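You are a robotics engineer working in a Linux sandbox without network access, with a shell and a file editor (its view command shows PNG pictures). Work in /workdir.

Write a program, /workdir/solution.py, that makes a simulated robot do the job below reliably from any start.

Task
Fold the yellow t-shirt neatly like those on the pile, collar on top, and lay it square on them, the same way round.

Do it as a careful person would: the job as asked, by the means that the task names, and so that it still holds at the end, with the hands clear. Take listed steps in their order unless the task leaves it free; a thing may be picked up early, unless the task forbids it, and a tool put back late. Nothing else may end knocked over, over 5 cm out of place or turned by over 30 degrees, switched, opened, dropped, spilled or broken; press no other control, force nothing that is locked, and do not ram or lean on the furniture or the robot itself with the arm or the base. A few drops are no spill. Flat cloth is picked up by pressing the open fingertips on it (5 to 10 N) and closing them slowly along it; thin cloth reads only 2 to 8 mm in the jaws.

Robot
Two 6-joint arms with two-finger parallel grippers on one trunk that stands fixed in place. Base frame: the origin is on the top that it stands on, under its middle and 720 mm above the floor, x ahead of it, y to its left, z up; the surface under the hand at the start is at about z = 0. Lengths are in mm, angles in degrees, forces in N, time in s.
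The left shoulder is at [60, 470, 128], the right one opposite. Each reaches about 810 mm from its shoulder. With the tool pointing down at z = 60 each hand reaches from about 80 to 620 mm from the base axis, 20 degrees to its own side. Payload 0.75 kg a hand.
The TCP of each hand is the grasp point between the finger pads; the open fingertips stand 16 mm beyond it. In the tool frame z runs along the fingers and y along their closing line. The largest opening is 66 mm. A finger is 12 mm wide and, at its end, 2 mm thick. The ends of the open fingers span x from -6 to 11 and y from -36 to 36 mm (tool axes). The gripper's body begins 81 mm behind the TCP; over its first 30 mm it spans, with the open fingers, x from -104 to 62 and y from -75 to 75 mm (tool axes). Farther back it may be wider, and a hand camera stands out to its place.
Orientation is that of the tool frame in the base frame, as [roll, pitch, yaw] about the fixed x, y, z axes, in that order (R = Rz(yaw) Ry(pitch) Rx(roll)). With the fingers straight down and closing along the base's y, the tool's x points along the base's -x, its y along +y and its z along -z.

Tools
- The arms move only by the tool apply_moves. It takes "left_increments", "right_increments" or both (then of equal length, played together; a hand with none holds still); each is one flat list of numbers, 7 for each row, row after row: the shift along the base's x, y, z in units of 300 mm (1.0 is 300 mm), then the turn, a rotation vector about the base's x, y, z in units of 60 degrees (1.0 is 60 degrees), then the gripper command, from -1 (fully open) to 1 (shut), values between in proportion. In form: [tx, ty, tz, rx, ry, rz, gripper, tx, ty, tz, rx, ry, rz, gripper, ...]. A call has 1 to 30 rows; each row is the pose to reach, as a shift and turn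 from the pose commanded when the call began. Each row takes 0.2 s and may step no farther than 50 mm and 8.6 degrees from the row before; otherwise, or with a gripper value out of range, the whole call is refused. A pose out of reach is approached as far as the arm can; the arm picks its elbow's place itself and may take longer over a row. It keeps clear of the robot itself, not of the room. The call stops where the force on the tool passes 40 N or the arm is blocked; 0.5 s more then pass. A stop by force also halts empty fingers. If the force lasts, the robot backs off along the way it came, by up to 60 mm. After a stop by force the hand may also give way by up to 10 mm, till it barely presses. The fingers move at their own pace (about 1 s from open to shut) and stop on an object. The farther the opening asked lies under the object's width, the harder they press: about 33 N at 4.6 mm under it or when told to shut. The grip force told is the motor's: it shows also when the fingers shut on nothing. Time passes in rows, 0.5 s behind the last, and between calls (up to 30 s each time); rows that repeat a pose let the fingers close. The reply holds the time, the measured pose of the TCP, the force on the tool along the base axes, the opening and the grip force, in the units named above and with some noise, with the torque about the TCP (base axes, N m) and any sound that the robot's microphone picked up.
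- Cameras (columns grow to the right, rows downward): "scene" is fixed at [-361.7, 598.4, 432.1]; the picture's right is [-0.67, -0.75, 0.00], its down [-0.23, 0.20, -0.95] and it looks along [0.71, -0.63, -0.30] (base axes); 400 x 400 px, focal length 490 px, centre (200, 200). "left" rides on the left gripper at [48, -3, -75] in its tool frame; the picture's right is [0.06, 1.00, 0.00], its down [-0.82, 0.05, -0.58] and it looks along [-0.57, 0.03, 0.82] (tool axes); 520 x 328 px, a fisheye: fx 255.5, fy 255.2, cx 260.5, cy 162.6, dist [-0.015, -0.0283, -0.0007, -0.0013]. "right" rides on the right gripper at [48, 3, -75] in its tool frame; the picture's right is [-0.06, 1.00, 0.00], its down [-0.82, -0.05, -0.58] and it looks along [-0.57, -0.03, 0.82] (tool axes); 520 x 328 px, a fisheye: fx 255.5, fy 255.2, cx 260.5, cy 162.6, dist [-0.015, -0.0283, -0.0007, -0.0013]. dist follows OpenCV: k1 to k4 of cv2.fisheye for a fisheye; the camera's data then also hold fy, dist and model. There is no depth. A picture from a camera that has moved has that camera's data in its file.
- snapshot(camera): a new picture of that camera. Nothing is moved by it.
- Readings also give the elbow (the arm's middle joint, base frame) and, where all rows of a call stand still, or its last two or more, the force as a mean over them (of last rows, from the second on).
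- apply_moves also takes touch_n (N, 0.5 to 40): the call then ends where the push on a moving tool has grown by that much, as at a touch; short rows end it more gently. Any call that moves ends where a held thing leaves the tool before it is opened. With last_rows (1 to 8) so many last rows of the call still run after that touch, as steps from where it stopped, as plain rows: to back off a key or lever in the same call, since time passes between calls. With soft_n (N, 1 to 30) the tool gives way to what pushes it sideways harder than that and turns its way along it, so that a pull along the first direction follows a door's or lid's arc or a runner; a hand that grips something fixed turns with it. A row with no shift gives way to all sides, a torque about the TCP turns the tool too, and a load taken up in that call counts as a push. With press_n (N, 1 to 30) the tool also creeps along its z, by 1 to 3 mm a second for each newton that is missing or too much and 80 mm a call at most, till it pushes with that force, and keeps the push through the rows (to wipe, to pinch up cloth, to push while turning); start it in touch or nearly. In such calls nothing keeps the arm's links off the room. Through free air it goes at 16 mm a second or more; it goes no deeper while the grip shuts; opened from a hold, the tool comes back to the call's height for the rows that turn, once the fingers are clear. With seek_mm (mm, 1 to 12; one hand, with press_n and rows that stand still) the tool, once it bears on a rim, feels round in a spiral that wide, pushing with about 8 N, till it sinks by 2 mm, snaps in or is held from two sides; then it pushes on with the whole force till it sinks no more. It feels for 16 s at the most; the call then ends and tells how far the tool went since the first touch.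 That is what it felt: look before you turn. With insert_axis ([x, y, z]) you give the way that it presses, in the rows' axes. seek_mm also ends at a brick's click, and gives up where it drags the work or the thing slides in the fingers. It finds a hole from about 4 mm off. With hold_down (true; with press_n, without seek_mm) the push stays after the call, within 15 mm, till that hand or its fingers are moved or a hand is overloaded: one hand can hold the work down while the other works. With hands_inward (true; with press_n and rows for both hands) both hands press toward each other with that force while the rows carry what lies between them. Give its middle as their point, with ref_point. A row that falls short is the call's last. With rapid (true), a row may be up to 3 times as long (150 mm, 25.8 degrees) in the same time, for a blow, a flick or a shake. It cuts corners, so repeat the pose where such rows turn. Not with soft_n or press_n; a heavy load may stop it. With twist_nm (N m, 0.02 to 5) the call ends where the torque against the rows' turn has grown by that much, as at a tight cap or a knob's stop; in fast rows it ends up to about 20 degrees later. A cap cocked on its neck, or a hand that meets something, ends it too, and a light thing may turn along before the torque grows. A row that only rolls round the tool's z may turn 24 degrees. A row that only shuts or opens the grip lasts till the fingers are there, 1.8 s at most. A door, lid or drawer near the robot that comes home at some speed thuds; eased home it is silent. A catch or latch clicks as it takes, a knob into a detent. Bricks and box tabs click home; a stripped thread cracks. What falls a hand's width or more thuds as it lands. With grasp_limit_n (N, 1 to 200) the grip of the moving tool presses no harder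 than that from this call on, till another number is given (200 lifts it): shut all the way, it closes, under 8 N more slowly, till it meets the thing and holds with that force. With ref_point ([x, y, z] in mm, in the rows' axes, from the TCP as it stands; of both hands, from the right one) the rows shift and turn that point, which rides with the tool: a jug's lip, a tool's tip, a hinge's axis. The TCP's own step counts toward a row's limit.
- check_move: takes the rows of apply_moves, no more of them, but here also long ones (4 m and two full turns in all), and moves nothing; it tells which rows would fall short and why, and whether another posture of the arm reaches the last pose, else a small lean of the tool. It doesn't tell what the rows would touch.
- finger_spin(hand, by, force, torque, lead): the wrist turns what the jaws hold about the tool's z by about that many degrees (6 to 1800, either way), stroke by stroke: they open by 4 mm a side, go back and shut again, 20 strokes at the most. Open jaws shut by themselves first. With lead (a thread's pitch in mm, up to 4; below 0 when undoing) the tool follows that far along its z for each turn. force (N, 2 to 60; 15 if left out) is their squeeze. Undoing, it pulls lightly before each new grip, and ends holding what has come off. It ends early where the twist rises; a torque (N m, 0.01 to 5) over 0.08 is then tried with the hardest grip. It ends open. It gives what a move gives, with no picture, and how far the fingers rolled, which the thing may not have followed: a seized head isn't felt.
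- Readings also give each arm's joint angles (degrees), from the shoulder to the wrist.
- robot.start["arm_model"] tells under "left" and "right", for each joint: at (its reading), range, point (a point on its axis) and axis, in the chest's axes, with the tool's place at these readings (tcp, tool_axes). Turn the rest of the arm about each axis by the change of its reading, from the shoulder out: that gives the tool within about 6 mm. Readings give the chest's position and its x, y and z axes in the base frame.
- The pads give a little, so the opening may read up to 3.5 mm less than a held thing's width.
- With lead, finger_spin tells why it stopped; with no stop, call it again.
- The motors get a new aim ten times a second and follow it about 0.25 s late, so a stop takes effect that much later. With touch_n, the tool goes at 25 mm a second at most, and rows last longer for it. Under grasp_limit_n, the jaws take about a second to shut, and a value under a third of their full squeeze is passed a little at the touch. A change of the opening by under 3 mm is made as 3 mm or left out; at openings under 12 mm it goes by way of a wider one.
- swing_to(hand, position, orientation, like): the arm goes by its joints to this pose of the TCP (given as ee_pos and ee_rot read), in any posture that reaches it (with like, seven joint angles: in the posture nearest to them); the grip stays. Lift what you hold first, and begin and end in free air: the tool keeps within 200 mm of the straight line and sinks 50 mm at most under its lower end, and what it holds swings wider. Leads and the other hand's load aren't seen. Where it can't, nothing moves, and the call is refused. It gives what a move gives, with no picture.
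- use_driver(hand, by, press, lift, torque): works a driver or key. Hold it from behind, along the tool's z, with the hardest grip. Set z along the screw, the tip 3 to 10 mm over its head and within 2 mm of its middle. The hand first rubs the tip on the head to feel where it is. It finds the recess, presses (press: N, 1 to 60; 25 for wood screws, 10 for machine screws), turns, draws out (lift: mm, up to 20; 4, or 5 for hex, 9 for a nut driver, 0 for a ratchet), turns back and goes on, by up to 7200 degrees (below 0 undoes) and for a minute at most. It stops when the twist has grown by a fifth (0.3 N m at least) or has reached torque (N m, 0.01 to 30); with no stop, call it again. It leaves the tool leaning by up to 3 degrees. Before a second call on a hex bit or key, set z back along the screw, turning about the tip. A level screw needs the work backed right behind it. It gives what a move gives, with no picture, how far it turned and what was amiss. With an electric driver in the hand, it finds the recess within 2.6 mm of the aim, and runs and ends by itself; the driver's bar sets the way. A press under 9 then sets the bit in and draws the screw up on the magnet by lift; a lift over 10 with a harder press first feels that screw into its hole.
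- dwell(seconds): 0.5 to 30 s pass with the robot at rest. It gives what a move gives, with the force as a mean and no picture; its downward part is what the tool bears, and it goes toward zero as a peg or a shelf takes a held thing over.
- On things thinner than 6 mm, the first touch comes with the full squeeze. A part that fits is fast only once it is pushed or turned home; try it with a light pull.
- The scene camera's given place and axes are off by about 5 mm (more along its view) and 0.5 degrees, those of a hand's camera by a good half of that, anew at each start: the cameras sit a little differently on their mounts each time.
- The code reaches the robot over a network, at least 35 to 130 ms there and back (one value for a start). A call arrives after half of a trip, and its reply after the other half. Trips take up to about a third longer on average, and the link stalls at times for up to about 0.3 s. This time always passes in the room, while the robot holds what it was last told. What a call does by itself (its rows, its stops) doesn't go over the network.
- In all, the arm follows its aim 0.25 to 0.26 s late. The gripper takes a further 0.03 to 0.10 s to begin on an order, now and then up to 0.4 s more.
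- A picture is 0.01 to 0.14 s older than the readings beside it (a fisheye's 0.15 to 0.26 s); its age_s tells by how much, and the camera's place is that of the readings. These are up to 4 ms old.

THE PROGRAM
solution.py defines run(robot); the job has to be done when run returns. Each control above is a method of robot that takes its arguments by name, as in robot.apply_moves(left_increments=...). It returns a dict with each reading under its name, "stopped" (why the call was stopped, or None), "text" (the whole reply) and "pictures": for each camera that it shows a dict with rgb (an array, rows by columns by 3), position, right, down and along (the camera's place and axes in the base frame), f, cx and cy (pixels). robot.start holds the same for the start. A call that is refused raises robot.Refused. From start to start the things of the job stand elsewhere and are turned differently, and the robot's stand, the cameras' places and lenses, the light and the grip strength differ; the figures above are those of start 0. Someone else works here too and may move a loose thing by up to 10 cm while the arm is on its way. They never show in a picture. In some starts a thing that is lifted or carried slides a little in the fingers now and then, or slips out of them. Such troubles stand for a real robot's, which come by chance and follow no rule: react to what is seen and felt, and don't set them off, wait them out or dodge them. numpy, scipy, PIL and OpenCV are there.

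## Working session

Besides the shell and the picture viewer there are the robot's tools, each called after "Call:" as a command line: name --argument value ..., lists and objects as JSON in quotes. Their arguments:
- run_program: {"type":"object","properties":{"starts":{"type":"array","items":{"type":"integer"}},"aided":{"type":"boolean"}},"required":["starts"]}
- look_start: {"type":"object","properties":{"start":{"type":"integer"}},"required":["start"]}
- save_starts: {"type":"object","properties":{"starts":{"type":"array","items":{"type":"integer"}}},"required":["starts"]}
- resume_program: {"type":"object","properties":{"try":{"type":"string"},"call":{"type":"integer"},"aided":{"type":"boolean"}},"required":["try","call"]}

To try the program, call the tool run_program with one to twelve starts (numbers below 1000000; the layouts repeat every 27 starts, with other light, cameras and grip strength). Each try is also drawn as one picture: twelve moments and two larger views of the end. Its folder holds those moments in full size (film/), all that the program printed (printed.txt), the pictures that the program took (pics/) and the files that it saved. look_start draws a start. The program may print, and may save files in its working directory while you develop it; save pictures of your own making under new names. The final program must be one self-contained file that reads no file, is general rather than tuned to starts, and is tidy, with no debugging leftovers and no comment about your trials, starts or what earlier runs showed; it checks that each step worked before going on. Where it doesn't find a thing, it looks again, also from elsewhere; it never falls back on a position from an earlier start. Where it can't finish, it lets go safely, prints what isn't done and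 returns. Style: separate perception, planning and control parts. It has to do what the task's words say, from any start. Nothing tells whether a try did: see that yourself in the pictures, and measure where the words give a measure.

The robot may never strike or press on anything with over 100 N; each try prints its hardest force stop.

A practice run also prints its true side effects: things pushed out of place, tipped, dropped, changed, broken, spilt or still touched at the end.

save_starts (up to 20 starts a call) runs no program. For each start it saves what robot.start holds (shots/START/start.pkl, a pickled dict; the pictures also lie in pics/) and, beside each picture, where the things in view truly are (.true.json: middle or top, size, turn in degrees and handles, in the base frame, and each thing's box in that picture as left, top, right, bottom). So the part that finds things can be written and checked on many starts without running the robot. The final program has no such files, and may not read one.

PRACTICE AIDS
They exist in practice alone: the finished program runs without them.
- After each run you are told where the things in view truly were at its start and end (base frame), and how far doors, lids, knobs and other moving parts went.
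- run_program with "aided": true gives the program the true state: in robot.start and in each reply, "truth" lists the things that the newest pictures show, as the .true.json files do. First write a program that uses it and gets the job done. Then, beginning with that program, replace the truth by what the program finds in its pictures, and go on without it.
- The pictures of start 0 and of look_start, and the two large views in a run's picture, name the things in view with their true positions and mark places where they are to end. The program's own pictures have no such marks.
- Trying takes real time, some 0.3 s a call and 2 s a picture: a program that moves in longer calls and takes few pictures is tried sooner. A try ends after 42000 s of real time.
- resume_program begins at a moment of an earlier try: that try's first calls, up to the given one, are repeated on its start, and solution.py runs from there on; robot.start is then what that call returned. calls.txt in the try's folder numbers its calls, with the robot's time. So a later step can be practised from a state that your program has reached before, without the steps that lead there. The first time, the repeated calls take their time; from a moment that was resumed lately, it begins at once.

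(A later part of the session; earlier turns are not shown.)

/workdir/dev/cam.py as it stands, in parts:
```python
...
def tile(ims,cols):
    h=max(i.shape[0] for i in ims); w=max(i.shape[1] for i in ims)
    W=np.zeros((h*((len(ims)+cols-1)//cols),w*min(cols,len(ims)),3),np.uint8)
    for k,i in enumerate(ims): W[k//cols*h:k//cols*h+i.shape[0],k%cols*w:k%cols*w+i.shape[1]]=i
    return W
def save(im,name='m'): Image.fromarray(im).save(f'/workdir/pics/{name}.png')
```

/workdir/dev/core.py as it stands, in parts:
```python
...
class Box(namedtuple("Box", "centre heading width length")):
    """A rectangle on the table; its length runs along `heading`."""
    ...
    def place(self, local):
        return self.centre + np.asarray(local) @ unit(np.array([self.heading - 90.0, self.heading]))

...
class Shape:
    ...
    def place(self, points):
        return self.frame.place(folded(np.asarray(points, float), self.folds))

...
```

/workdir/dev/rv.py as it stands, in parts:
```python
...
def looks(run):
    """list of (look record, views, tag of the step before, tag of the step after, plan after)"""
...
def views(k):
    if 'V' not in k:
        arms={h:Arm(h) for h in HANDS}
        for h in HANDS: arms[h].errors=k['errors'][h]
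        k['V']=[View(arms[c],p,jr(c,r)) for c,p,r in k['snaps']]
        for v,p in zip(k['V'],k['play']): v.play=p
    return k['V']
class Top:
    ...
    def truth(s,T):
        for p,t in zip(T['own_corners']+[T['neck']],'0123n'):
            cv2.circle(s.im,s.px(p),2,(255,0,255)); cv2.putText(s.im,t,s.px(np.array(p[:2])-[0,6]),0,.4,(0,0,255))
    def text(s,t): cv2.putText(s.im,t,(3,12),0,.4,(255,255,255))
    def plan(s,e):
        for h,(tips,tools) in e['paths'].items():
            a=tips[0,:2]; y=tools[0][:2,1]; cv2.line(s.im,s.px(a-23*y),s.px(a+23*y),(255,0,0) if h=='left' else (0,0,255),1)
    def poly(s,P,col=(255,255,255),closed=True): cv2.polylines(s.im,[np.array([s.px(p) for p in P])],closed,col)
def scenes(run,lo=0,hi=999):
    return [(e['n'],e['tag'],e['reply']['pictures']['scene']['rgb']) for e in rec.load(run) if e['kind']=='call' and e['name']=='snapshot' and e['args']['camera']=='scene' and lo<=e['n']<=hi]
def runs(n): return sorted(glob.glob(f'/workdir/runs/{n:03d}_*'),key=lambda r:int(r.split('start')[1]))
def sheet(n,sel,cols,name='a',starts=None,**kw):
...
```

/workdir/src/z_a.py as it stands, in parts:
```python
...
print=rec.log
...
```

Call:
run_program --starts '[2,6,15,22,21,0,1,3,4,5,10,17]' --aided true

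```text
start 2: the program ran to its end; ended at 334 s after 252 calls; force stops 0; side effects: none; picture: runs/019_start2/film.png
truly, at the start (base frame, mm): yellow t-shirt middle [189.0, 171.0, 22.0], its own corners (two of the hem, then the upper outer ends) [[139.0, 146.0, 3.0], [193.0, 177.0, 2.0], [224.0, 110.0, 1.0], [141.0, 284.0, 1.0]], the middle of its top edge [234.0, 207.0, 2.0], 22% lying open; folded t-shirt middle [171.0, -217.0, 31.0], turned -104.0 degrees; folded t-shirt middle [167.0, -226.0, 10.0], turned -106.0 degrees
truly, at the end (base frame, mm): yellow t-shirt middle [200.0, -208.0, 50.0], its own corners (two of the hem, then the upper outer ends) [[271.0, -167.0, 24.0], [295.0, -260.0, 48.0], [216.0, -246.0, 80.0], [276.0, -187.0, 22.0]], the middle of its top edge [260.0, -309.0, 35.0], 22% lying open

start 6: the program ran to its end; ended at 384 s after 293 calls; force stops 0; side effects: none; picture: runs/019_start6/film.png
truly, at the start (base frame, mm): yellow t-shirt middle [152.0, 171.0, 22.0], its own corners (two of the hem, then the upper outer ends) [[103.0, 145.0, 3.0], [156.0, 177.0, 2.0], [188.0, 110.0, 1.0], [103.0, 284.0, 2.0]], the middle of its top edge [197.0, 208.0, 2.0], 22% lying open; folded t-shirt middle [144.0, -160.0, 31.0], turned -93.0 degrees; folded t-shirt middle [142.0, -171.0, 10.0], turned -96.0 degrees
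truly, at the end (base frame, mm): yellow t-shirt middle [135.0, -169.0, 28.0], its own corners (two of the hem, then the upper outer ends) [[235.0, -80.0, 11.0], [204.0, -183.0, 19.0], [151.0, -174.0, 15.0], [167.0, -171.0, 10.0]], the middle of its top edge [139.0, -195.0, 40.0], 26% lying open; folded t-shirt middle [-28.0, -162.0, 31.0], turned -91.0 degrees; folded t-shirt middle [0.0, -170.0, 10.0], turned -93.0 degrees
truly, parts that move: spice box left lid wing turns from 90 (shut) to 0 (open) degrees: 0 at the start, 0 to 0 on the way, 0 at the end; spice box left back ear turns from 90 (shut) to 0 (open) degrees: 0 at the start, 0 to 0 on the way, 0 at the end; spice box left side turns from 90 (shut) to 0 (open) degrees: -0 at the start, -0 to -0 on the way, -0 at the end

start 15: the program ran to its end; ended at 325 s after 244 calls; force stops 0; side effects: none; picture: runs/019_start15/film.png
truly, at the start (base frame, mm): yellow t-shirt middle [131.0, 149.0, 22.0], its own corners (two of the hem, then the upper outer ends) [[76.0, 139.0, 3.0], [137.0, 153.0, 2.0], [148.0, 80.0, 1.0], [117.0, 271.0, 2.0]], the middle of its top edge [184.0, 171.0, 2.0], 22% lying open; folded t-shirt middle [180.0, -246.0, 31.0], turned -101.0 degrees; folded t-shirt middle [177.0, -257.0, 10.0], turned -104.0 degrees
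truly, at the end (base frame, mm): yellow t-shirt middle [487.0, 29.0, 8.0], its own corners (two of the hem, then the upper outer ends) [[327.0, 64.0, 2.0], [478.0, -179.0, 13.0], [383.0, -151.0, 5.0], [565.0, 294.0, 1.0]], the middle of its top edge [403.0, 111.0, 4.0], 53% lying open; folded t-shirt middle [180.0, -246.0, 31.0], turned -101.0 degrees
truly, parts that move: spice box lid flap turns from 90 (shut) to 0 (open) degrees: 0 at the start, 0 to 0 on the way, 0 at the end; spice box lid turns from 90 (shut) to 0 (open) degrees: 0 at the start, 0 to 0 on the way, 0 at the end; spice box left lid wing turns from 90 (shut) to 0 (open) degrees: 0 at the start, 0 to 0 on the way, 0 at the end; spice box back wall turns from 90 (shut) to 0 (open) degrees: -0 at the start, -0 to -0 on the way, -0 at the end

start 22: the program ran to its end; ended at 354 s after 274 calls; force stops 0; side effects: child tee is still touched; picture: runs/019_start22/film.png
truly, at the start (base frame, mm): yellow t-shirt middle [108.0, 158.0, 22.0], its own corners (two of the hem, then the upper outer ends) [[61.0, 128.0, 3.0], [111.0, 164.0, 2.0], [149.0, 101.0, 1.0], [49.0, 266.0, 1.0]], the middle of its top edge [149.0, 199.0, 2.0], 22% lying open; folded t-shirt middle [70.0, -258.0, 31.0], turned -99.0 degrees; folded t-shirt middle [67.0, -271.0, 10.0], turned -101.0 degrees
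truly, at the end (base frame, mm): yellow t-shirt middle [80.0, -265.0, 55.0], its own corners (two of the hem, then the upper outer ends) [[206.0, -223.0, 44.0], [198.0, -275.0, 57.0], [77.0, -257.0, 66.0], [141.0, -180.0, 58.0]], the middle of its top edge [65.0, -297.0, 75.0], 29% lying open; folded t-shirt middle [70.0, -258.0, 31.0], turned -99.0 degrees; folded t-shirt middle [67.0, -271.0, 10.0], turned -101.0 degrees
truly, parts that move: spice box lid flap turns from 90 (shut) to 0 (open) degrees: 0 at the start, 0 to 0 on the way, 0 at the end; spice box lid turns from 90 (shut) to 0 (open) degrees: 0 at the start, 0 to 0 on the way, 0 at the end; spice box left lid wing turns from 90 (shut) to 0 (open) degrees: 0 at the start, 0 to 0 on the way, 0 at the end; spice box back wall turns from 90 (shut) to 0 (open) degrees: -0 at the start, -0 to -0 on the way, -0 at the end

start 21: the program ran to its end; ended at 313 s after 233 calls; force stops 0; side effects: none; picture: runs/019_start21/film.png
truly, at the start (base frame, mm): yellow t-shirt middle [47.0, 195.0, 22.0], its own corners (two of the hem, then the upper outer ends) [[-3.0, 171.0, 3.0], [51.0, 201.0, 2.0], [81.0, 133.0, 1.0], [1.0, 309.0, 2.0]], the middle of its top edge [92.0, 231.0, 2.0], 22% lying open; folded t-shirt middle [53.0, -247.0, 31.0], turned -97.0 degrees
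truly, at the end (base frame, mm): yellow t-shirt middle [470.0, 99.0, 11.0], its own corners (two of the hem, then the upper outer ends) [[487.0, 301.0, 2.0], [378.0, 206.0, 12.0], [514.0, -116.0, 25.0], [431.0, 232.0, 28.0]], the middle of its top edge [431.0, -25.0, 7.0], 40% lying open
truly, parts that move: spice box lid flap turns from 90 (shut) to 0 (open) degrees: 0 at the start, 0 to 0 on the way, 0 at the end; spice box lid turns from 90 (shut) to 0 (open) degrees: 0 at the start, 0 to 0 on the way, 0 at the end

start 0: the program ran to its end; ended at 348 s after 237 calls; force stops 0; side effects: none; picture: runs/019_start0/film.png
truly, at the start (base frame, mm): yellow t-shirt middle [143.0, 121.0, 22.0], its own corners (two of the hem, then the upper outer ends) [[96.0, 91.0, 3.0], [146.0, 127.0, 2.0], [184.0, 64.0, 1.0], [84.0, 229.0, 1.0]], the middle of its top edge [184.0, 162.0, 2.0], 22% lying open; folded t-shirt middle [153.0, -220.0, 31.0], turned -62.0 degrees; folded t-shirt middle [155.0, -232.0, 10.0], turned -65.0 degrees
truly, at the end (base frame, mm): yellow t-shirt middle [150.0, -229.0, 53.0], its own corners (two of the hem, then the upper outer ends) [[165.0, -75.0, 16.0], [266.0, -264.0, 56.0], [145.0, -221.0, 49.0], [94.0, -224.0, 48.0]], the middle of its top edge [205.0, -179.0, 60.0], 29% lying open; folded t-shirt middle [119.0, -241.0, 31.0], turned -61.0 degrees; folded t-shirt middle [154.0, -232.0, 10.0], turned -65.0 degrees

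start 1: the program ran to its end; ended at 421 s after 321 calls; force stops 0; side effects: none; picture: runs/019_start1/film.png
truly, at the start (base frame, mm): yellow t-shirt middle [163.0, 173.0, 22.0], its own corners (two of the hem, then the upper outer ends) [[120.0, 137.0, 3.0], [166.0, 179.0, 2.0], [211.0, 121.0, 1.0], [92.0, 273.0, 2.0]], the middle of its top edge [199.0, 218.0, 2.0], 22% lying open; folded t-shirt middle [124.0, -203.0, 31.0], turned -59.0 degrees; folded t-shirt middle [127.0, -214.0, 10.0], turned -62.0 degrees
truly, at the end (base frame, mm): yellow t-shirt middle [131.0, -217.0, 55.0], its own corners (two of the hem, then the upper outer ends) [[209.0, -96.0, 60.0], [261.0, -252.0, 46.0], [134.0, -218.0, 47.0], [69.0, -209.0, 51.0]], the middle of its top edge [206.0, -179.0, 57.0], 31% lying open; folded t-shirt middle [124.0, -203.0, 31.0], turned -59.0 degrees; folded t-shirt middle [127.0, -214.0, 10.0], turned -62.0 degrees
truly, parts that move: spice box lid flap turns from 90 (shut) to 0 (open) degrees: 0 at the start, 0 to 0 on the way, 0 at the end; spice box lid turns from 90 (shut) to 0 (open) degrees: 0 at the start, 0 to 0 on the way, 0 at the end; spice box left lid wing turns from 90 (shut) to 0 (open) degrees: 0 at the start, 0 to 0 on the way, 0 at the end; spice box back wall turns from 90 (shut) to 0 (open) degrees: -0 at the start, -0 to -0 on the way, -0 at the end; spice box left back ear turns from 90 (shut) to 0 (open) degrees: 0 at the start, 0 to 0 on the way, 0 at the end; spice box left side turns from 90 (shut) to 0 (open) degrees: -0 at the start, -0 to -0 on the way, -0 at the end

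start 3: the program ran to its end; ended at 340 s after 236 calls; force stops 0; side effects: none; picture: runs/019_start3/film.png
truly, at the start (base frame, mm): yellow t-shirt middle [204.0, 82.0, 22.0], its own corners (two of the hem, then the upper outer ends) [[154.0, 58.0, 3.0], [208.0, 88.0, 2.0], [238.0, 20.0, 1.0], [158.0, 196.0, 1.0]], the middle of its top edge [249.0, 117.0, 2.0], 22% lying open; folded t-shirt middle [142.0, -238.0, 31.0], turned -72.0 degrees; folded t-shirt middle [145.0, -242.0, 10.0], turned -75.0 degrees
truly, at the end (base frame, mm): yellow t-shirt middle [133.0, -254.0, 53.0], its own corners (two of the hem, then the upper outer ends) [[255.0, -149.0, 39.0], [248.0, -289.0, 65.0], [137.0, -251.0, 46.0], [156.0, -239.0, 57.0]], the middle of its top edge [205.0, -232.0, 55.0], 30% lying open; folded t-shirt middle [119.0, -246.0, 31.0], turned -71.0 degrees; folded t-shirt middle [143.0, -243.0, 10.0], turned -75.0 degrees

start 4: the program ran to its end; ended at 336 s after 255 calls; force stops 0; side effects: none; picture: runs/019_start4/film.png
truly, at the start (base frame, mm): yellow t-shirt middle [167.0, -18.0, 22.0], its own corners (two of the hem, then the upper outer ends) [[121.0, -49.0, 3.0], [171.0, -11.0, 2.0], [210.0, -74.0, 1.0], [105.0, 88.0, 2.0]], the middle of its top edge [207.0, 24.0, 2.0], 22% lying open; folded t-shirt middle [136.0, -240.0, 31.0], turned -89.0 degrees; folded t-shirt middle [135.0, -249.0, 10.0], turned -91.0 degrees
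truly, at the end (base frame, mm): yellow t-shirt middle [152.0, -244.0, 50.0], its own corners (two of the hem, then the upper outer ends) [[214.0, -110.0, 14.0], [231.0, -270.0, 24.0], [155.0, -236.0, 47.0], [187.0, -230.0, 47.0]], the middle of its top edge [237.0, -239.0, 16.0], 27% lying open; folded t-shirt middle [87.0, -242.0, 31.0], turned -88.0 degrees; folded t-shirt middle [118.0, -248.0, 10.0], turned -90.0 degrees

start 5: the program ran to its end; ended at 380 s after 286 calls; force stops 0; side effects: none; picture: runs/019_start5/film.png
truly, at the start (base frame, mm): yellow t-shirt middle [55.0, 201.0, 22.0], its own corners (two of the hem, then the upper outer ends) [[0.0, 188.0, 3.0], [60.0, 205.0, 2.0], [75.0, 133.0, 1.0], [34.0, 322.0, 2.0]], the middle of its top edge [107.0, 226.0, 2.0], 22% lying open
truly, at the end (base frame, mm): yellow t-shirt middle [64.0, -179.0, 46.0], its own corners (two of the hem, then the upper outer ends) [[111.0, -107.0, 26.0], [133.0, -241.0, 26.0], [129.0, -178.0, 26.0], [9.0, -133.0, 59.0]], the middle of its top edge [157.0, -184.0, 12.0], 26% lying open; folded t-shirt middle [-31.0, -169.0, 31.0], turned -100.0 degrees; folded t-shirt middle [9.0, -183.0, 10.0], turned -105.0 degrees
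truly, parts that move: spice box lid flap turns from 90 (shut) to 0 (open) degrees: 0 at the start, 0 to 0 on the way, 0 at the end; spice box lid turns from 90 (shut) to 0 (open) degrees: 0 at the start, 0 to 0 on the way, 0 at the end; spice box back wall turns from 90 (shut) to 0 (open) degrees: -0 at the start, -0 to -0 on the way, -0 at the end

start 10: the program ran to its end; ended at 334 s after 244 calls; force stops 0; side effects: none; picture: runs/019_start10/film.png
truly, at the start (base frame, mm): yellow t-shirt middle [192.0, 25.0, 22.0], its own corners (two of the hem, then the upper outer ends) [[137.0, 24.0, 3.0], [199.0, 29.0, 2.0], [198.0, -45.0, 1.0], [199.0, 148.0, 2.0]], the middle of its top edge [249.0, 39.0, 2.0], 22% lying open; folded t-shirt middle [78.0, -207.0, 31.0], turned -73.0 degrees
truly, at the end (base frame, mm): yellow t-shirt middle [98.0, -236.0, 48.0], its own corners (two of the hem, then the upper outer ends) [[149.0, -126.0, 47.0], [141.0, -265.0, 13.0], [137.0, -226.0, 13.0], [163.0, -194.0, 33.0]], the middle of its top edge [197.0, -222.0, 2.0], 25% lying open; folded t-shirt middle [-5.0, -227.0, 31.0], turned -81.0 degrees; folded t-shirt middle [24.0, -223.0, 10.0], turned -83.0 degrees

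start 17: the program ran to its end; ended at 364 s after 266 calls; force stops 0; side effects: none; picture: runs/019_start17/film.png
truly, at the start (base frame, mm): yellow t-shirt middle [133.0, 101.0, 22.0], its own corners (two of the hem, then the upper outer ends) [[80.0, 84.0, 3.0], [138.0, 106.0, 2.0], [158.0, 35.0, 1.0], [105.0, 221.0, 2.0]], the middle of its top edge [184.0, 129.0, 2.0], 22% lying open; folded t-shirt middle [59.0, -225.0, 31.0], turned -95.0 degrees
truly, at the end (base frame, mm): yellow t-shirt middle [64.0, -228.0, 34.0], its own corners (two of the hem, then the upper outer ends) [[166.0, -101.0, 20.0], [140.0, -261.0, 19.0], [61.0, -212.0, 33.0], [89.0, -233.0, 33.0]], the middle of its top edge [128.0, -215.0, 34.0], 29% lying open; folded t-shirt middle [-88.0, -247.0, 31.0], turned -81.0 degrees; folded t-shirt middle [-26.0, -240.0, 10.0], turned -93.0 degrees
truly, parts that move: spice box lid flap turns from 90 (shut) to 0 (open) degrees: 0 at the start, 0 to 0 on the way, 0 at the end; spice box lid turns from 90 (shut) to 0 (open) degrees: 0 at the start, 0 to 0 on the way, 0 at the end; spice box left lid wing turns from 90 (shut) to 0 (open) degrees: 0 at the start, 0 to 0 on the way, 0 at the end; spice box back wall turns from 90 (shut) to 0 (open) degrees: -0 at the start, -0 to -0 on the way, -0 at the end; spice box left back ear turns from 90 (shut) to 0 (open) degrees: 0 at the start, 0 to 0 on the way, 0 at the end
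```

```bash
cd /workdir/dev && for r in $(ls -d ../runs/019_*); do echo "$(basename $r | cut -c10-): $(grep -h 'VARIANT\|SETBACK\|UNREACH\|Error\|STEP' $r/log.txt | sed 's/VARIANT //; s/\[(0.0, 0.55.*1)\]/S/; s/STEP \([a-z_]*\) call [0-9]* real \([0-9]*\)/\1@\2/; s/fold_//; s/lay_by_//' | tr -d "' " | tr '\n' ' ' | cut -c1-420)"; done; python3 -c "
from rv import *
print(sheet(19,lambda i,k:k['before']=='lay_by_hem',4,res=1.6,x=(60,700),y=(-240,420)))
"
```

```text
0: drag@221 ends@837 hem@1205 sweep0.0 flip{side:70.0,clear:45.0} release(22.0,0.0) far[(left,right)] side@1859 side@2293 half(90.0,25.0) half@2841 stack@3470 
1: drag@210 ends@867 ends@1450 hem@2013 sweep20.0 flip{rise:S,clear:45.0} release(16.0,35.0) far[(left,right),(None,left)] side@2537 side@2939 SETBACKtheshirtisnotwhereitwasexpected side@2969 SETBACKtheshirtisnotwhereitwasexpected side@3000 SETBACKtheshirtisnotwhereitwasexpected side@3033 half(90.0,60.0) half@3386 stack@3827 
10: drag@179 ends@741 hem@1241 sweep20.0 flip{rise:S,clear:45.0,side:70.0} release(22.0,0.0) far[(left,None),(None,left)] side@1970 side@2298 side@2588 half(140.0,60.0) half@3004 stack@3510 
15: drag@203 ends@717 ends@1171 drag@1760 ends@2307 release(12.0,0.0) far[(left,right)] side@2892 SETBACKtheshirtisnotwhereitwasexpected side@2920 SETBACKtheshirtisnotwhereitwasexpected side@2948 SETBACKtheshirtisnotwhereitwasexpected side@2976 half(140.0,60.0) half@3283 UNREACHABLEthehandscannotreachtheshirtasitlies 
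17: drag@209 ends@812 hem@1400 sweep20.0 flip{rise:S,clear:45.0,side:70.0} release(22.0,0.0) far[(left,None),(None,left)] side@2187 side@2384 side@2794 half(90.0,25.0) half@3206 stack@3752 
2: drag@213 ends@821 hem@1250 sweep20.0 flip{} release(16.0,35.0) far[(None,left),(left,None)] side@1909 side@2324 SETBACKtheshirtisnotwhereitwasexpected side@2349 SETBACKtheshirtisnotwhereitwasexpected side@2373 SETBACKtheshirtisnotwhereitwasexpected side@2398 half(90.0,60.0) half@2860 stack@3385 
21: drag@207 ends@838 ends@1300 drag@1845 ends@2326 release(22.0,0.0) far[(left,None),(None,left)] side@2876 side@3084 UNREACHABLEthehandscannotreachtheshirtasitlies side@3111 half(140.0,25.0) half@3470 UNREACHABLEthehandscannotreachtheshirtasitlies 
22: drag@203 ends@861 hem@1331 sweep20.0 flip{side:70.0,clear:45.0} release(12.0,0.0) far[(None,left),(left,None)] side@2032 side@2337 SETBACKtheshirtisnotwhereitwasexpected side@2361 SETBACKtheshirtisnotwhereitwasexpected side@2386 SETBACKtheshirtisnotwhereitwasexpected side@2412 half(90.0,60.0) half@3002 stack@3487 
3: drag@227 ends@861 hem@1293 sweep0.0 flip{rise:S,clear:45.0} release(16.0,35.0) far[(left,right)] side@2043 side@2364 half(90.0,25.0) half@2925 stack@3419 
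4: drag@209 ends@704 hem@1105 sweep20.0 flip{} release(12.0,0.0) far[(left,None),(None,left)] side@1740 side@2120 side@2360 half(140.0,60.0) half@2826 stack@3394 
5: drag@201 ends@746 hem@1153 sweep20.0 flip{rise:S,clear:45.0} release(12.0,0.0) far[(left,right),(None,left)] side@1981 side@2328 SETBACKtheshirtisnotwhereitwasexpected side@2351 SETBACKtheshirtisnotwhereitwasexpected side@2376 SETBACKtheshirtisnotwhereitwasexpected side@2404 half(140.0,25.0) half@2861 SETBACKthefingerscaughtnocloth half@3101 stack@3592 
6: drag@200 ends@872 hem@1429 sweep0.0 flip{} release(24.0,35.0) far[(left,None),(None,left)] side@1998 side@2292 SETBACKtheshirtisnolongerwhereitwasseen side@2374 SETBACKtheshirtisnolongerwhereitwasseen side@2420 SETBACKtheshirtisnolongerwhereitwasseen side@2480 half(140.0,25.0) half@3009 stack@3445 
10
```

View /workdir/pics/a.png

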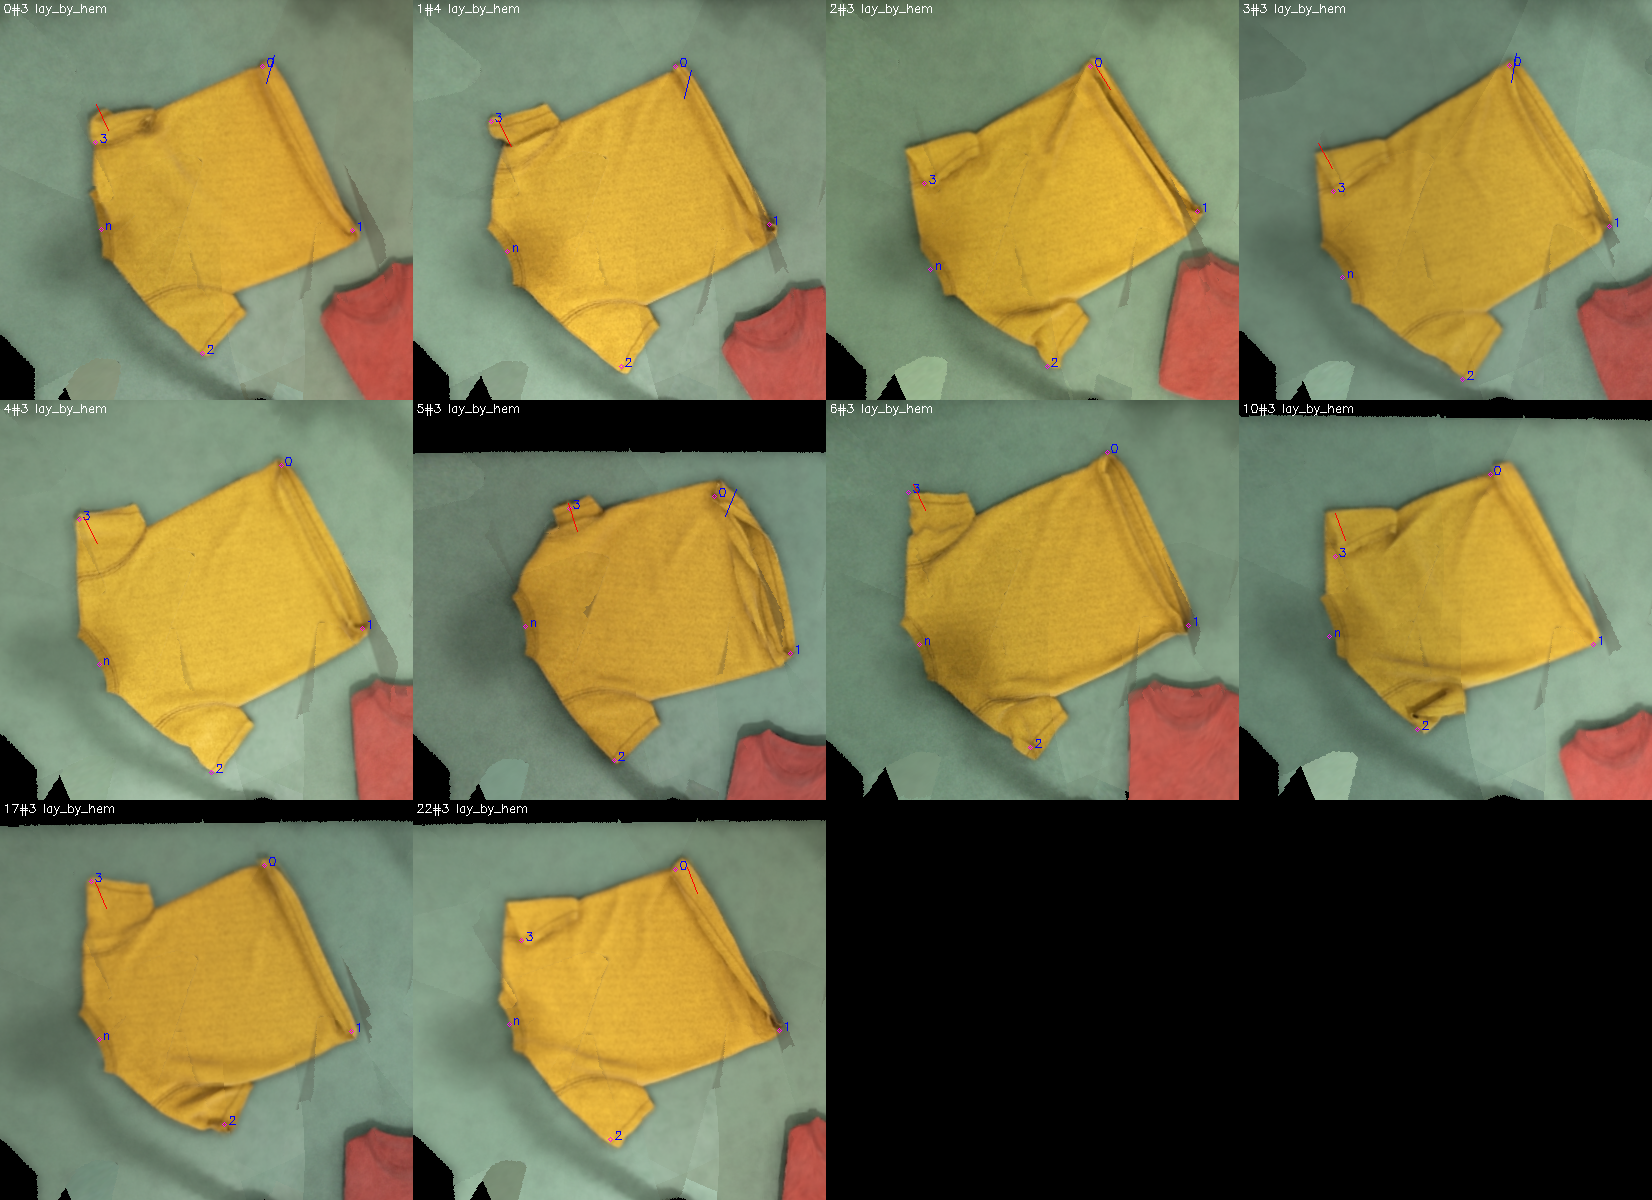

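```bash
cd /workdir/dev && cat >> rv.py <<'EOF'
def story(n,starts,first,cols,name='a',**kw):
    """one row a try: the looks from the step `first` on, leaving out those after which nothing moved"""
    ims=[]
    for r in runs(n):
        s=int(r.split('start')[1])
        if s not in starts: continue
        K=looks(r); i0=[i for i,k in enumerate(K) if k['before']==first][-1]; row=[]
        for i in range(i0,len(K)):
            k=K[i]
            if i+1<len(K) and k['truth'] and np.abs(np.subtract(k['truth']['own_corners'],K[i+1]['truth']['own_corners'])).max()<3: continue
            t=Top(views(k),k['height'],**kw)
            if k['truth']: t.truth(k['truth'])
            t.text(f"{s}#{i} {k['before']}")
            for e in k['plans']: t.plan(e)
            row.append(t.im)
        ims+=(row+[row[0]*0]*cols)[:cols]
    save(tile(ims,cols),name)
EOF
python3 -c "
from rv import *
story(19,[0,1,2,3,4],'lay_by_hem',5,res=1.7,x=(80,680),y=(-220,380))
story(19,[5,6,10,17,22],'lay_by_hem',5,name='b',res=1.7,x=(80,680),y=(-220,380))
"
```

```text
(no output)
```

View /workdir/pics/a.png

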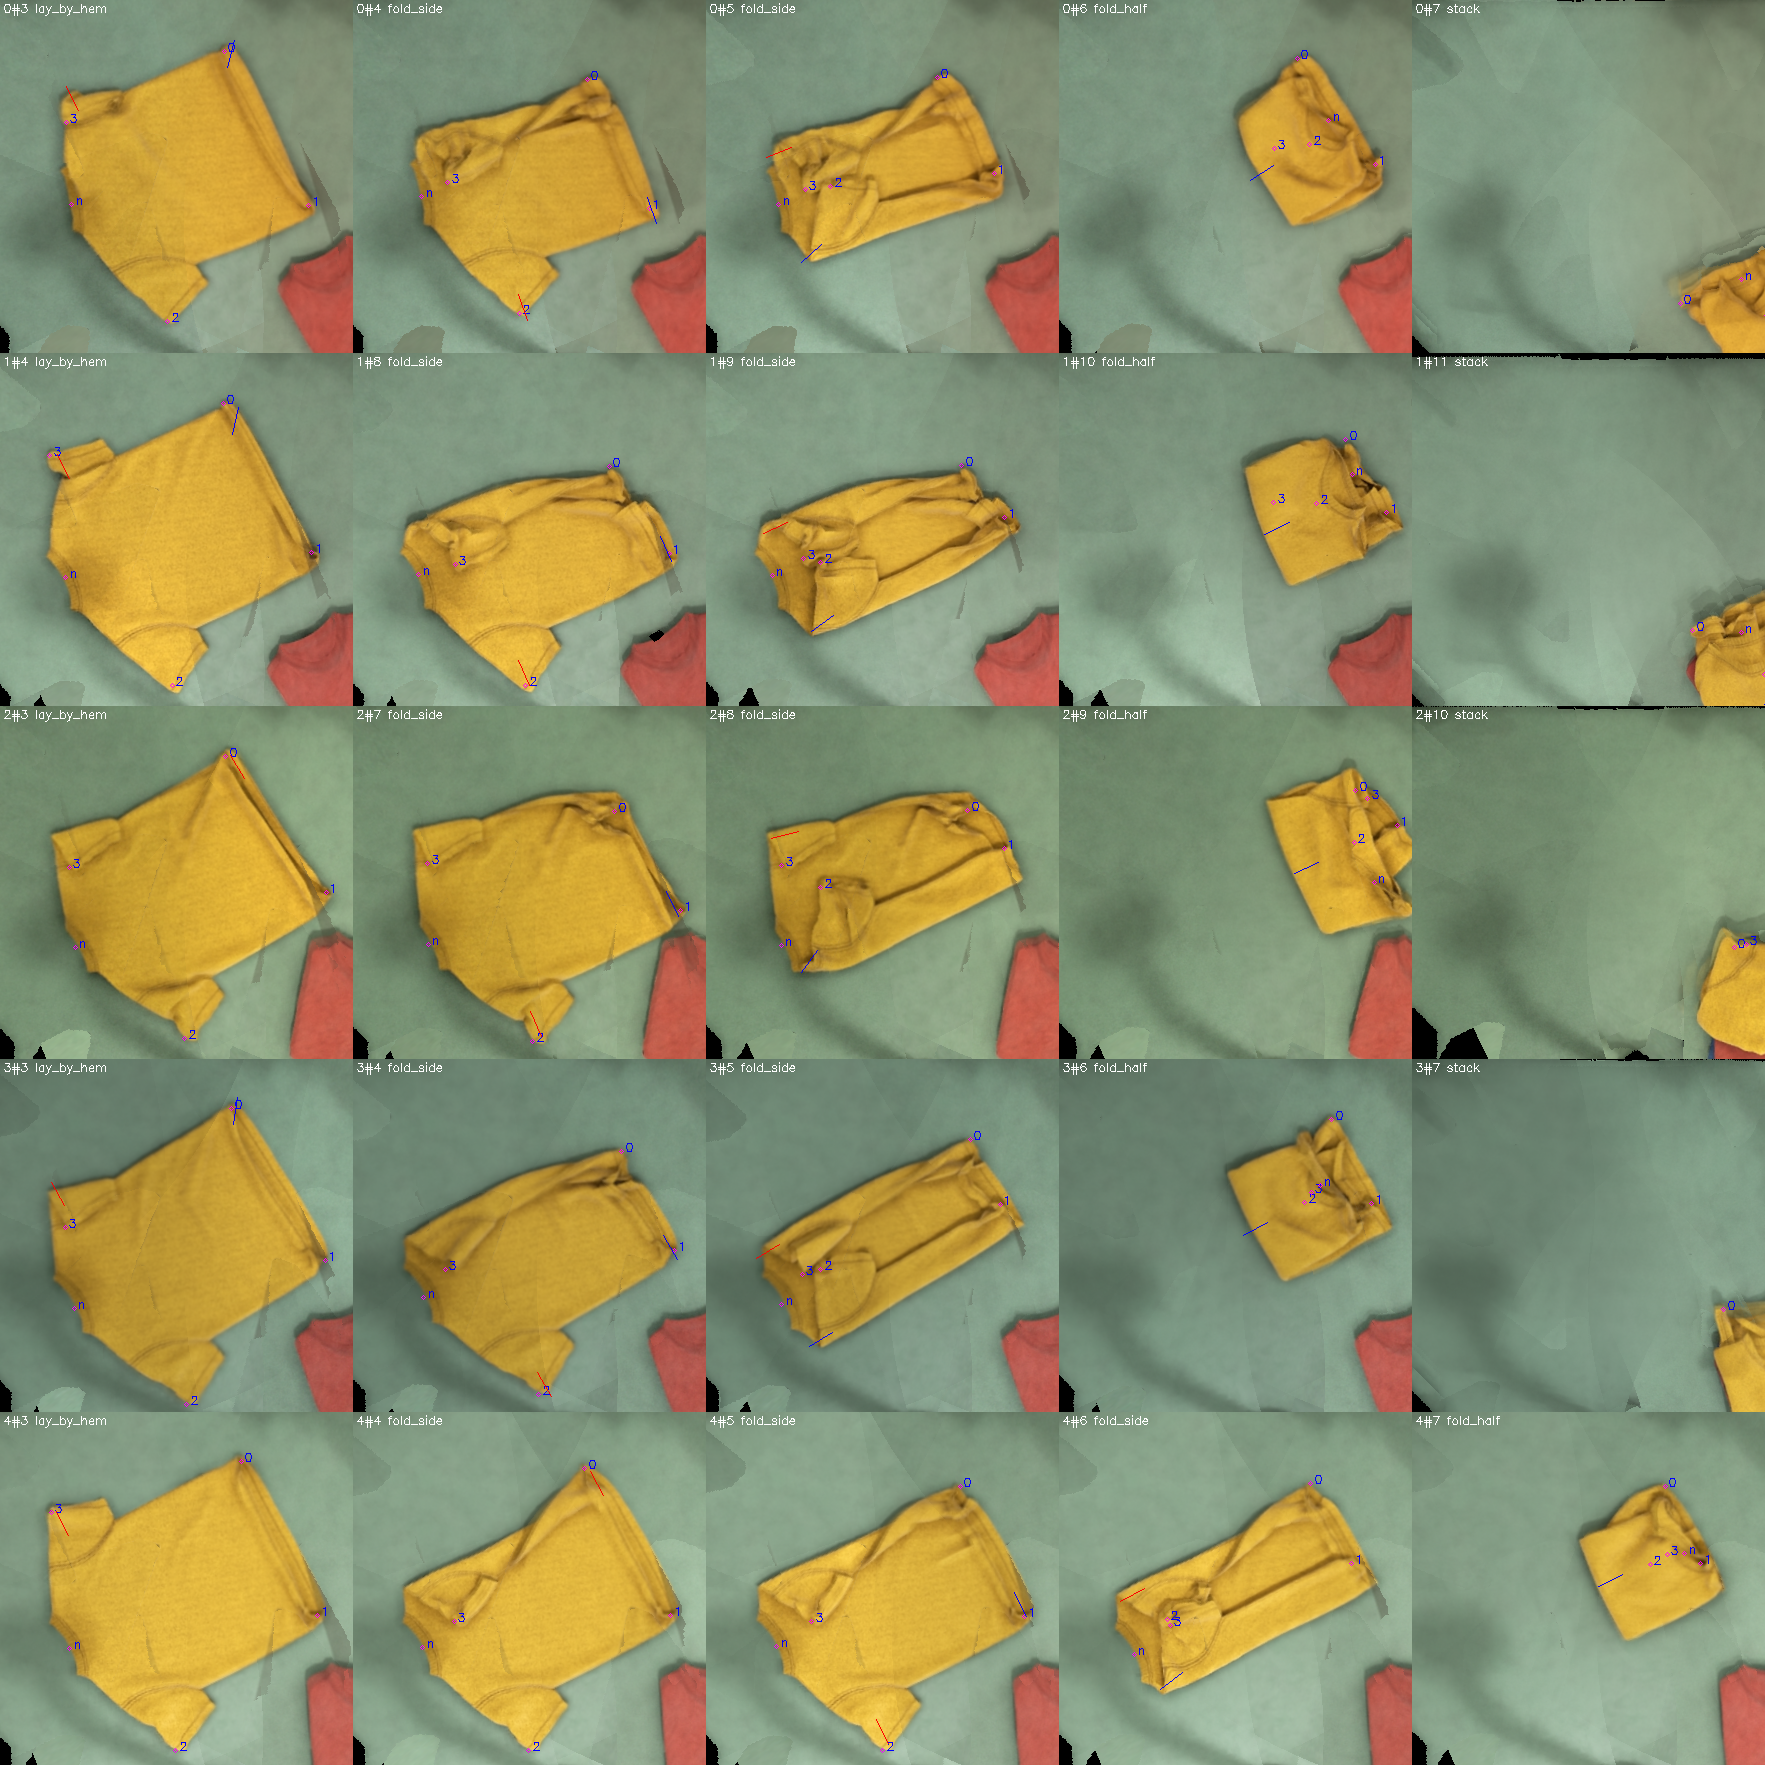

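View /workdir/pics/b.png

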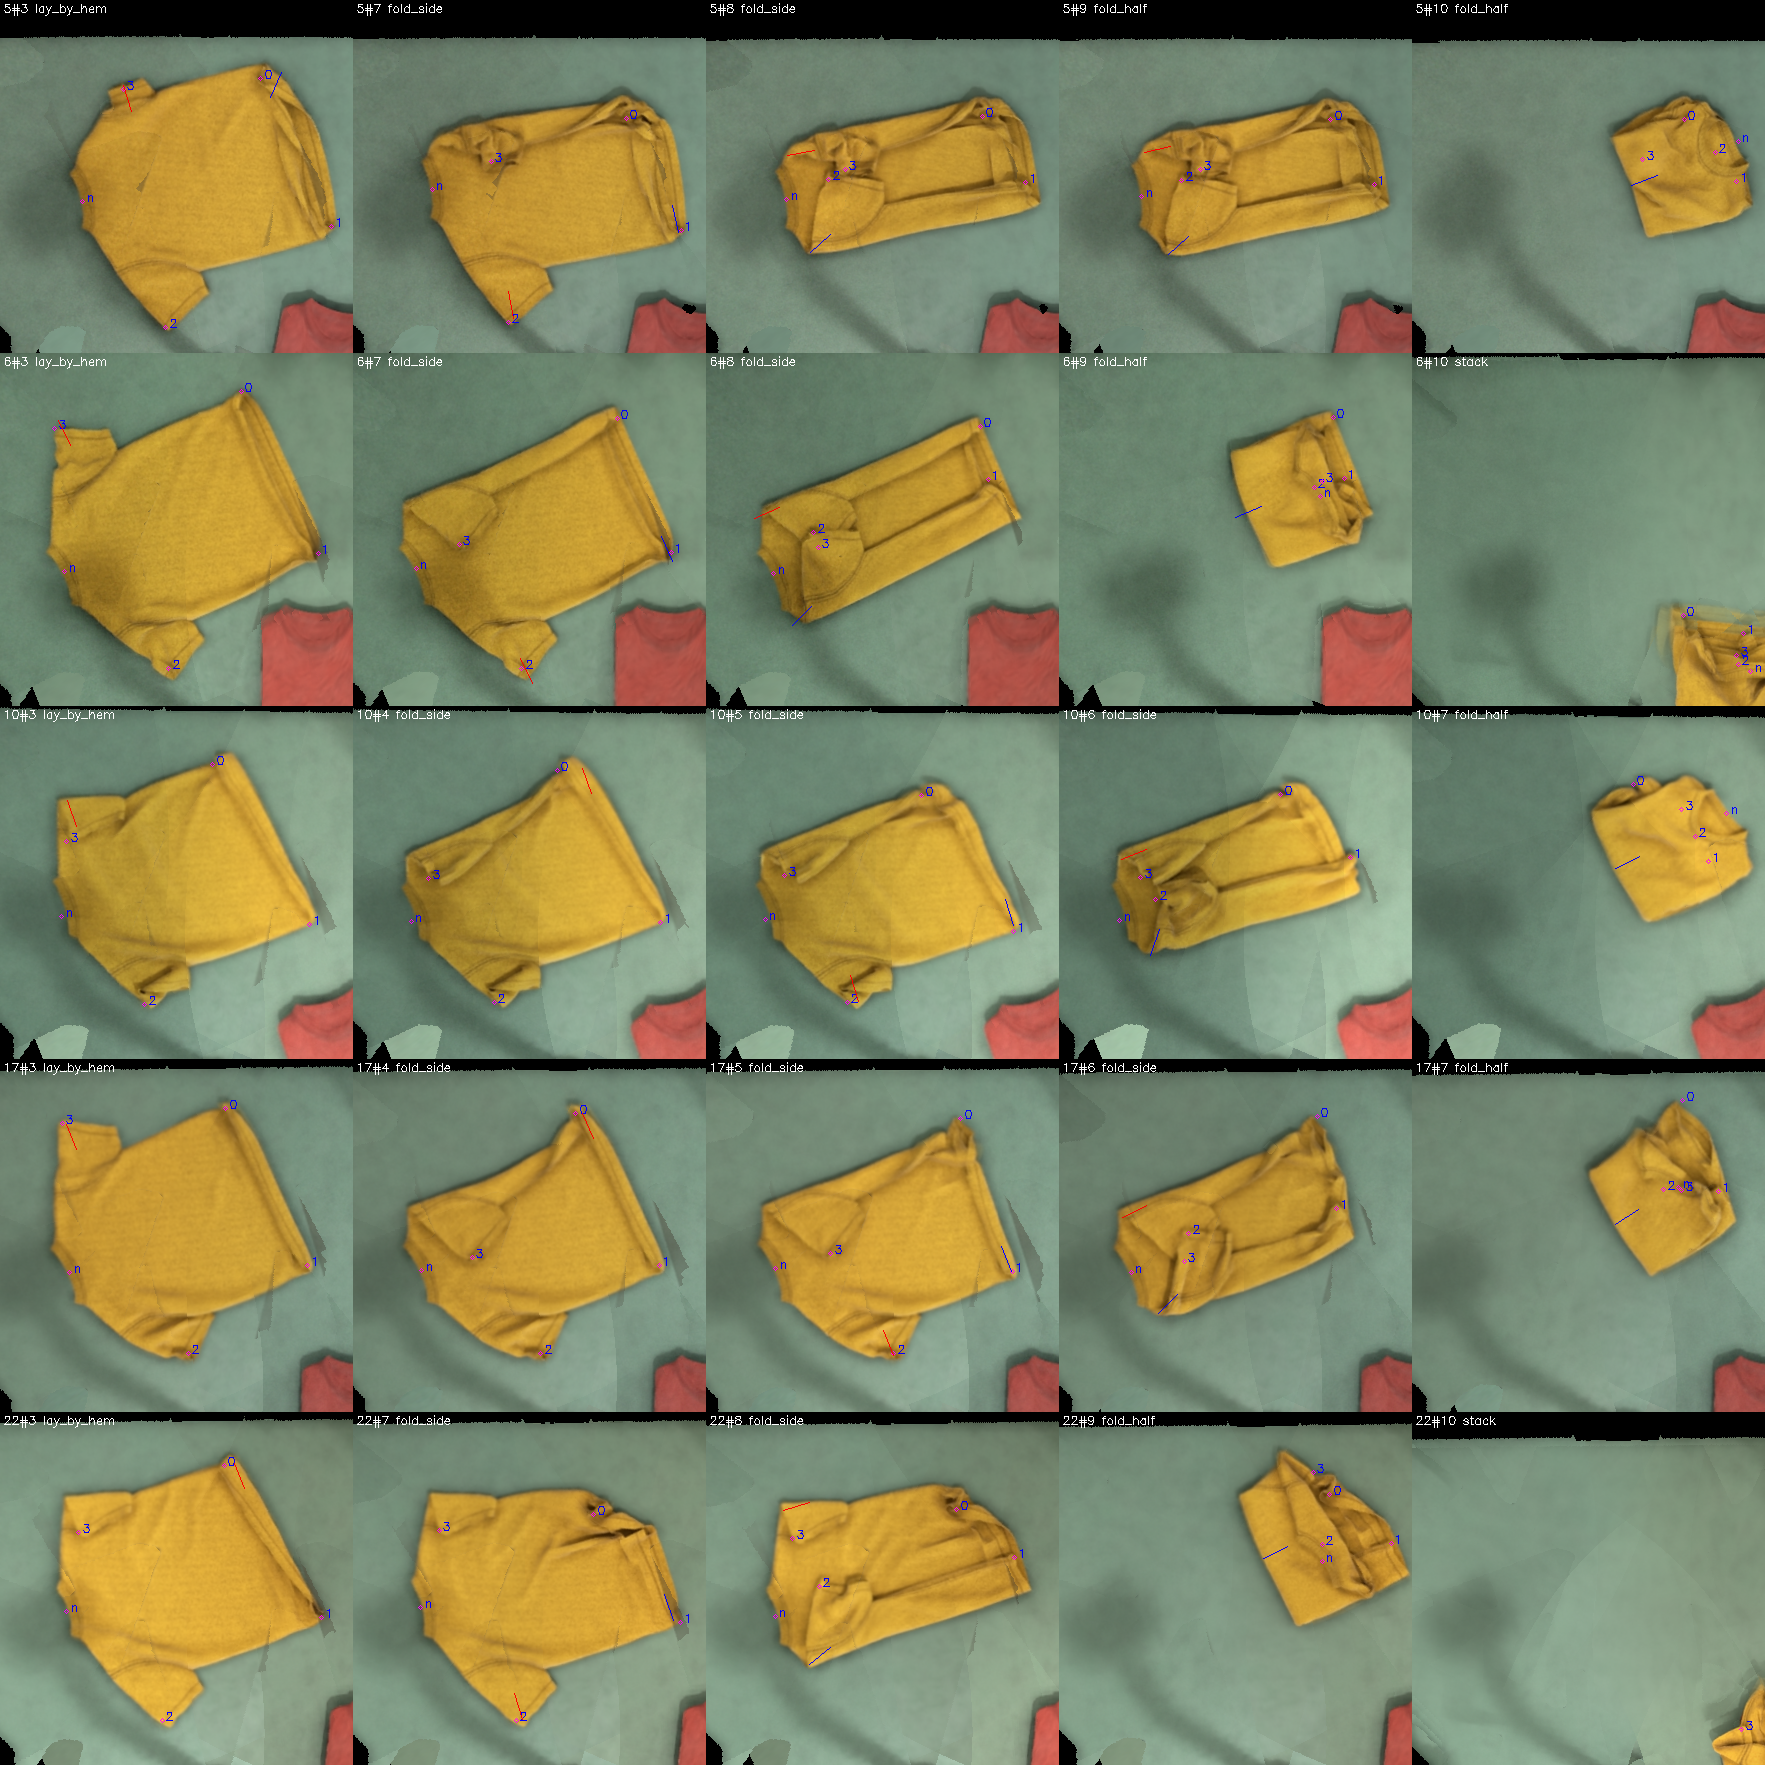

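```bash
cd /workdir/dev && python3 -c "
from rv import *
ims=[]
for r in runs(19):
    s=int(r.split('start')[1])
    if s in(15,21): continue
    k=looks(r)[-1]; c=k['pile'][0]
    t=Top(views(k),55,x=(c[0]-190,c[0]+220),y=(c[1]-170,c[1]+170),res=1.2); t.truth(k['truth']); t.text(str(s)); B=Box(*k['pile']); t.poly(B.place(np.array([[1,1],[1,-1],[-1,-1],[-1,1]])*[B.width/2,B.length/2])); ims.append(t.im)
save(tile(ims,5),'a')
ims=[]
for s in (6,1,2,17):
    S=[x for x in scenes(f'../runs/019_start{s}') if x[1]=='stack'][:5]
    ims+=[x[2][60:,60:] if s in(1,2,6) else x[2][60:,:340] for x in S]
save(tile(ims,5),'b')
"; for s in 6 17 1; do grep -A12 'STEP stack' ../runs/019_start$s/log.txt | cut -c1-150; done
```

```text
STEP stack call 259 real 3445
  shift [-1.3  1.5]
  [262] t=351.2 real 27 r [413.5  66.5  25.3] F[0.6 1.7 3.4] w45.8 
  [263] t=352.5 real 54 r [414.9  67.   24.9] F[2.9 3.1 7. ] w3.4 
  [265] t=355.3 real 92 r [ 309.  -133.5   76.2] F[ 2.8  4.8 -1. ] w3.2 
  [267] t=357.7 real 82 r [  46.3 -143.1   67.3] F[2.  1.3 2.9] w3.2 
  [269] t=359.5 real 65 r [  46.2 -149.4  122.6] F[ 0.  -0.6 -2.4] w45.8 
on the pile: [-0.2  3.4] -4.945198059082031 206.9606177164821 197.30149488311312 0.0903530482447802 {'name': 'yellow t-shirt', 'centre': [135.0, -169.
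STEP stack call 230 real 3752
  shift [-1.6  0.6]
  [233] t=327.5 real 18 r [405.3  24.9  19.3] F[1.7 1.  3.8] w45.9 
  [234] t=328.7 real 33 r [412.   12.6  18.6] F[5.3 8.5 6.6] w3.4 
  [236] t=329.7 real 18 r [412.   12.5  18.6] F[4.5 9.2 7.1] w3.4 
  [238] t=332.5 real 63 r [ 254.4 -198.2   77.7] F[ 2.1  3.4 -0.2] w3.4 
  [240] t=335.3 real 60 r [ -11.7 -231.5   62.5] F[ 2.3 -2.3  0.2] w3.4 
  [242] t=337.7 real 46 r [ -12.6 -228.6  123.6] F[ 0.1 -0.4 -2.1] w45.6 
on the pile: [-4.1 14.7] 13.301547050476074 196.62860606986732 213.1053241648965 0.03561763318804705 {'name': 'yellow t-shirt', 'centre': [64.0, -228.
STEP stack call 285 real 3827
  shift [-0.1 -0.2]
  [288] t=382.9 real 15 r [378.9  31.3  20.5] F[2.5 3.5 7.3] w46.0 
  [289] t=384.1 real 27 r [380.6  18.6  20.5] F[3.9 8.  6.3] w3.6 
  [291] t=385.1 real 11 r [380.6  18.5  20.6] F[3.8 7.8 6.2] w3.6 
  [293] t=388.4 real 61 r [276.2 -99.6 112.9] F[ 2.9  4.2 -0.2] w3.4 
  [295] t=391.4 real 58 r [  45.1 -245.1   74. ] F[1.  0.  1.7] w3.6 
  [297] t=393.3 real 32 r [  43.4 -250.6  131.7] F[ 0.3 -1.  -2.5] w46.2 
on the pile: [21.4 21.5] -10.712587356567383 219.3340115827559 233.10907397117396 0.014687633764276288 {'name': 'yellow t-shirt', 'centre': [131.0, -2
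```

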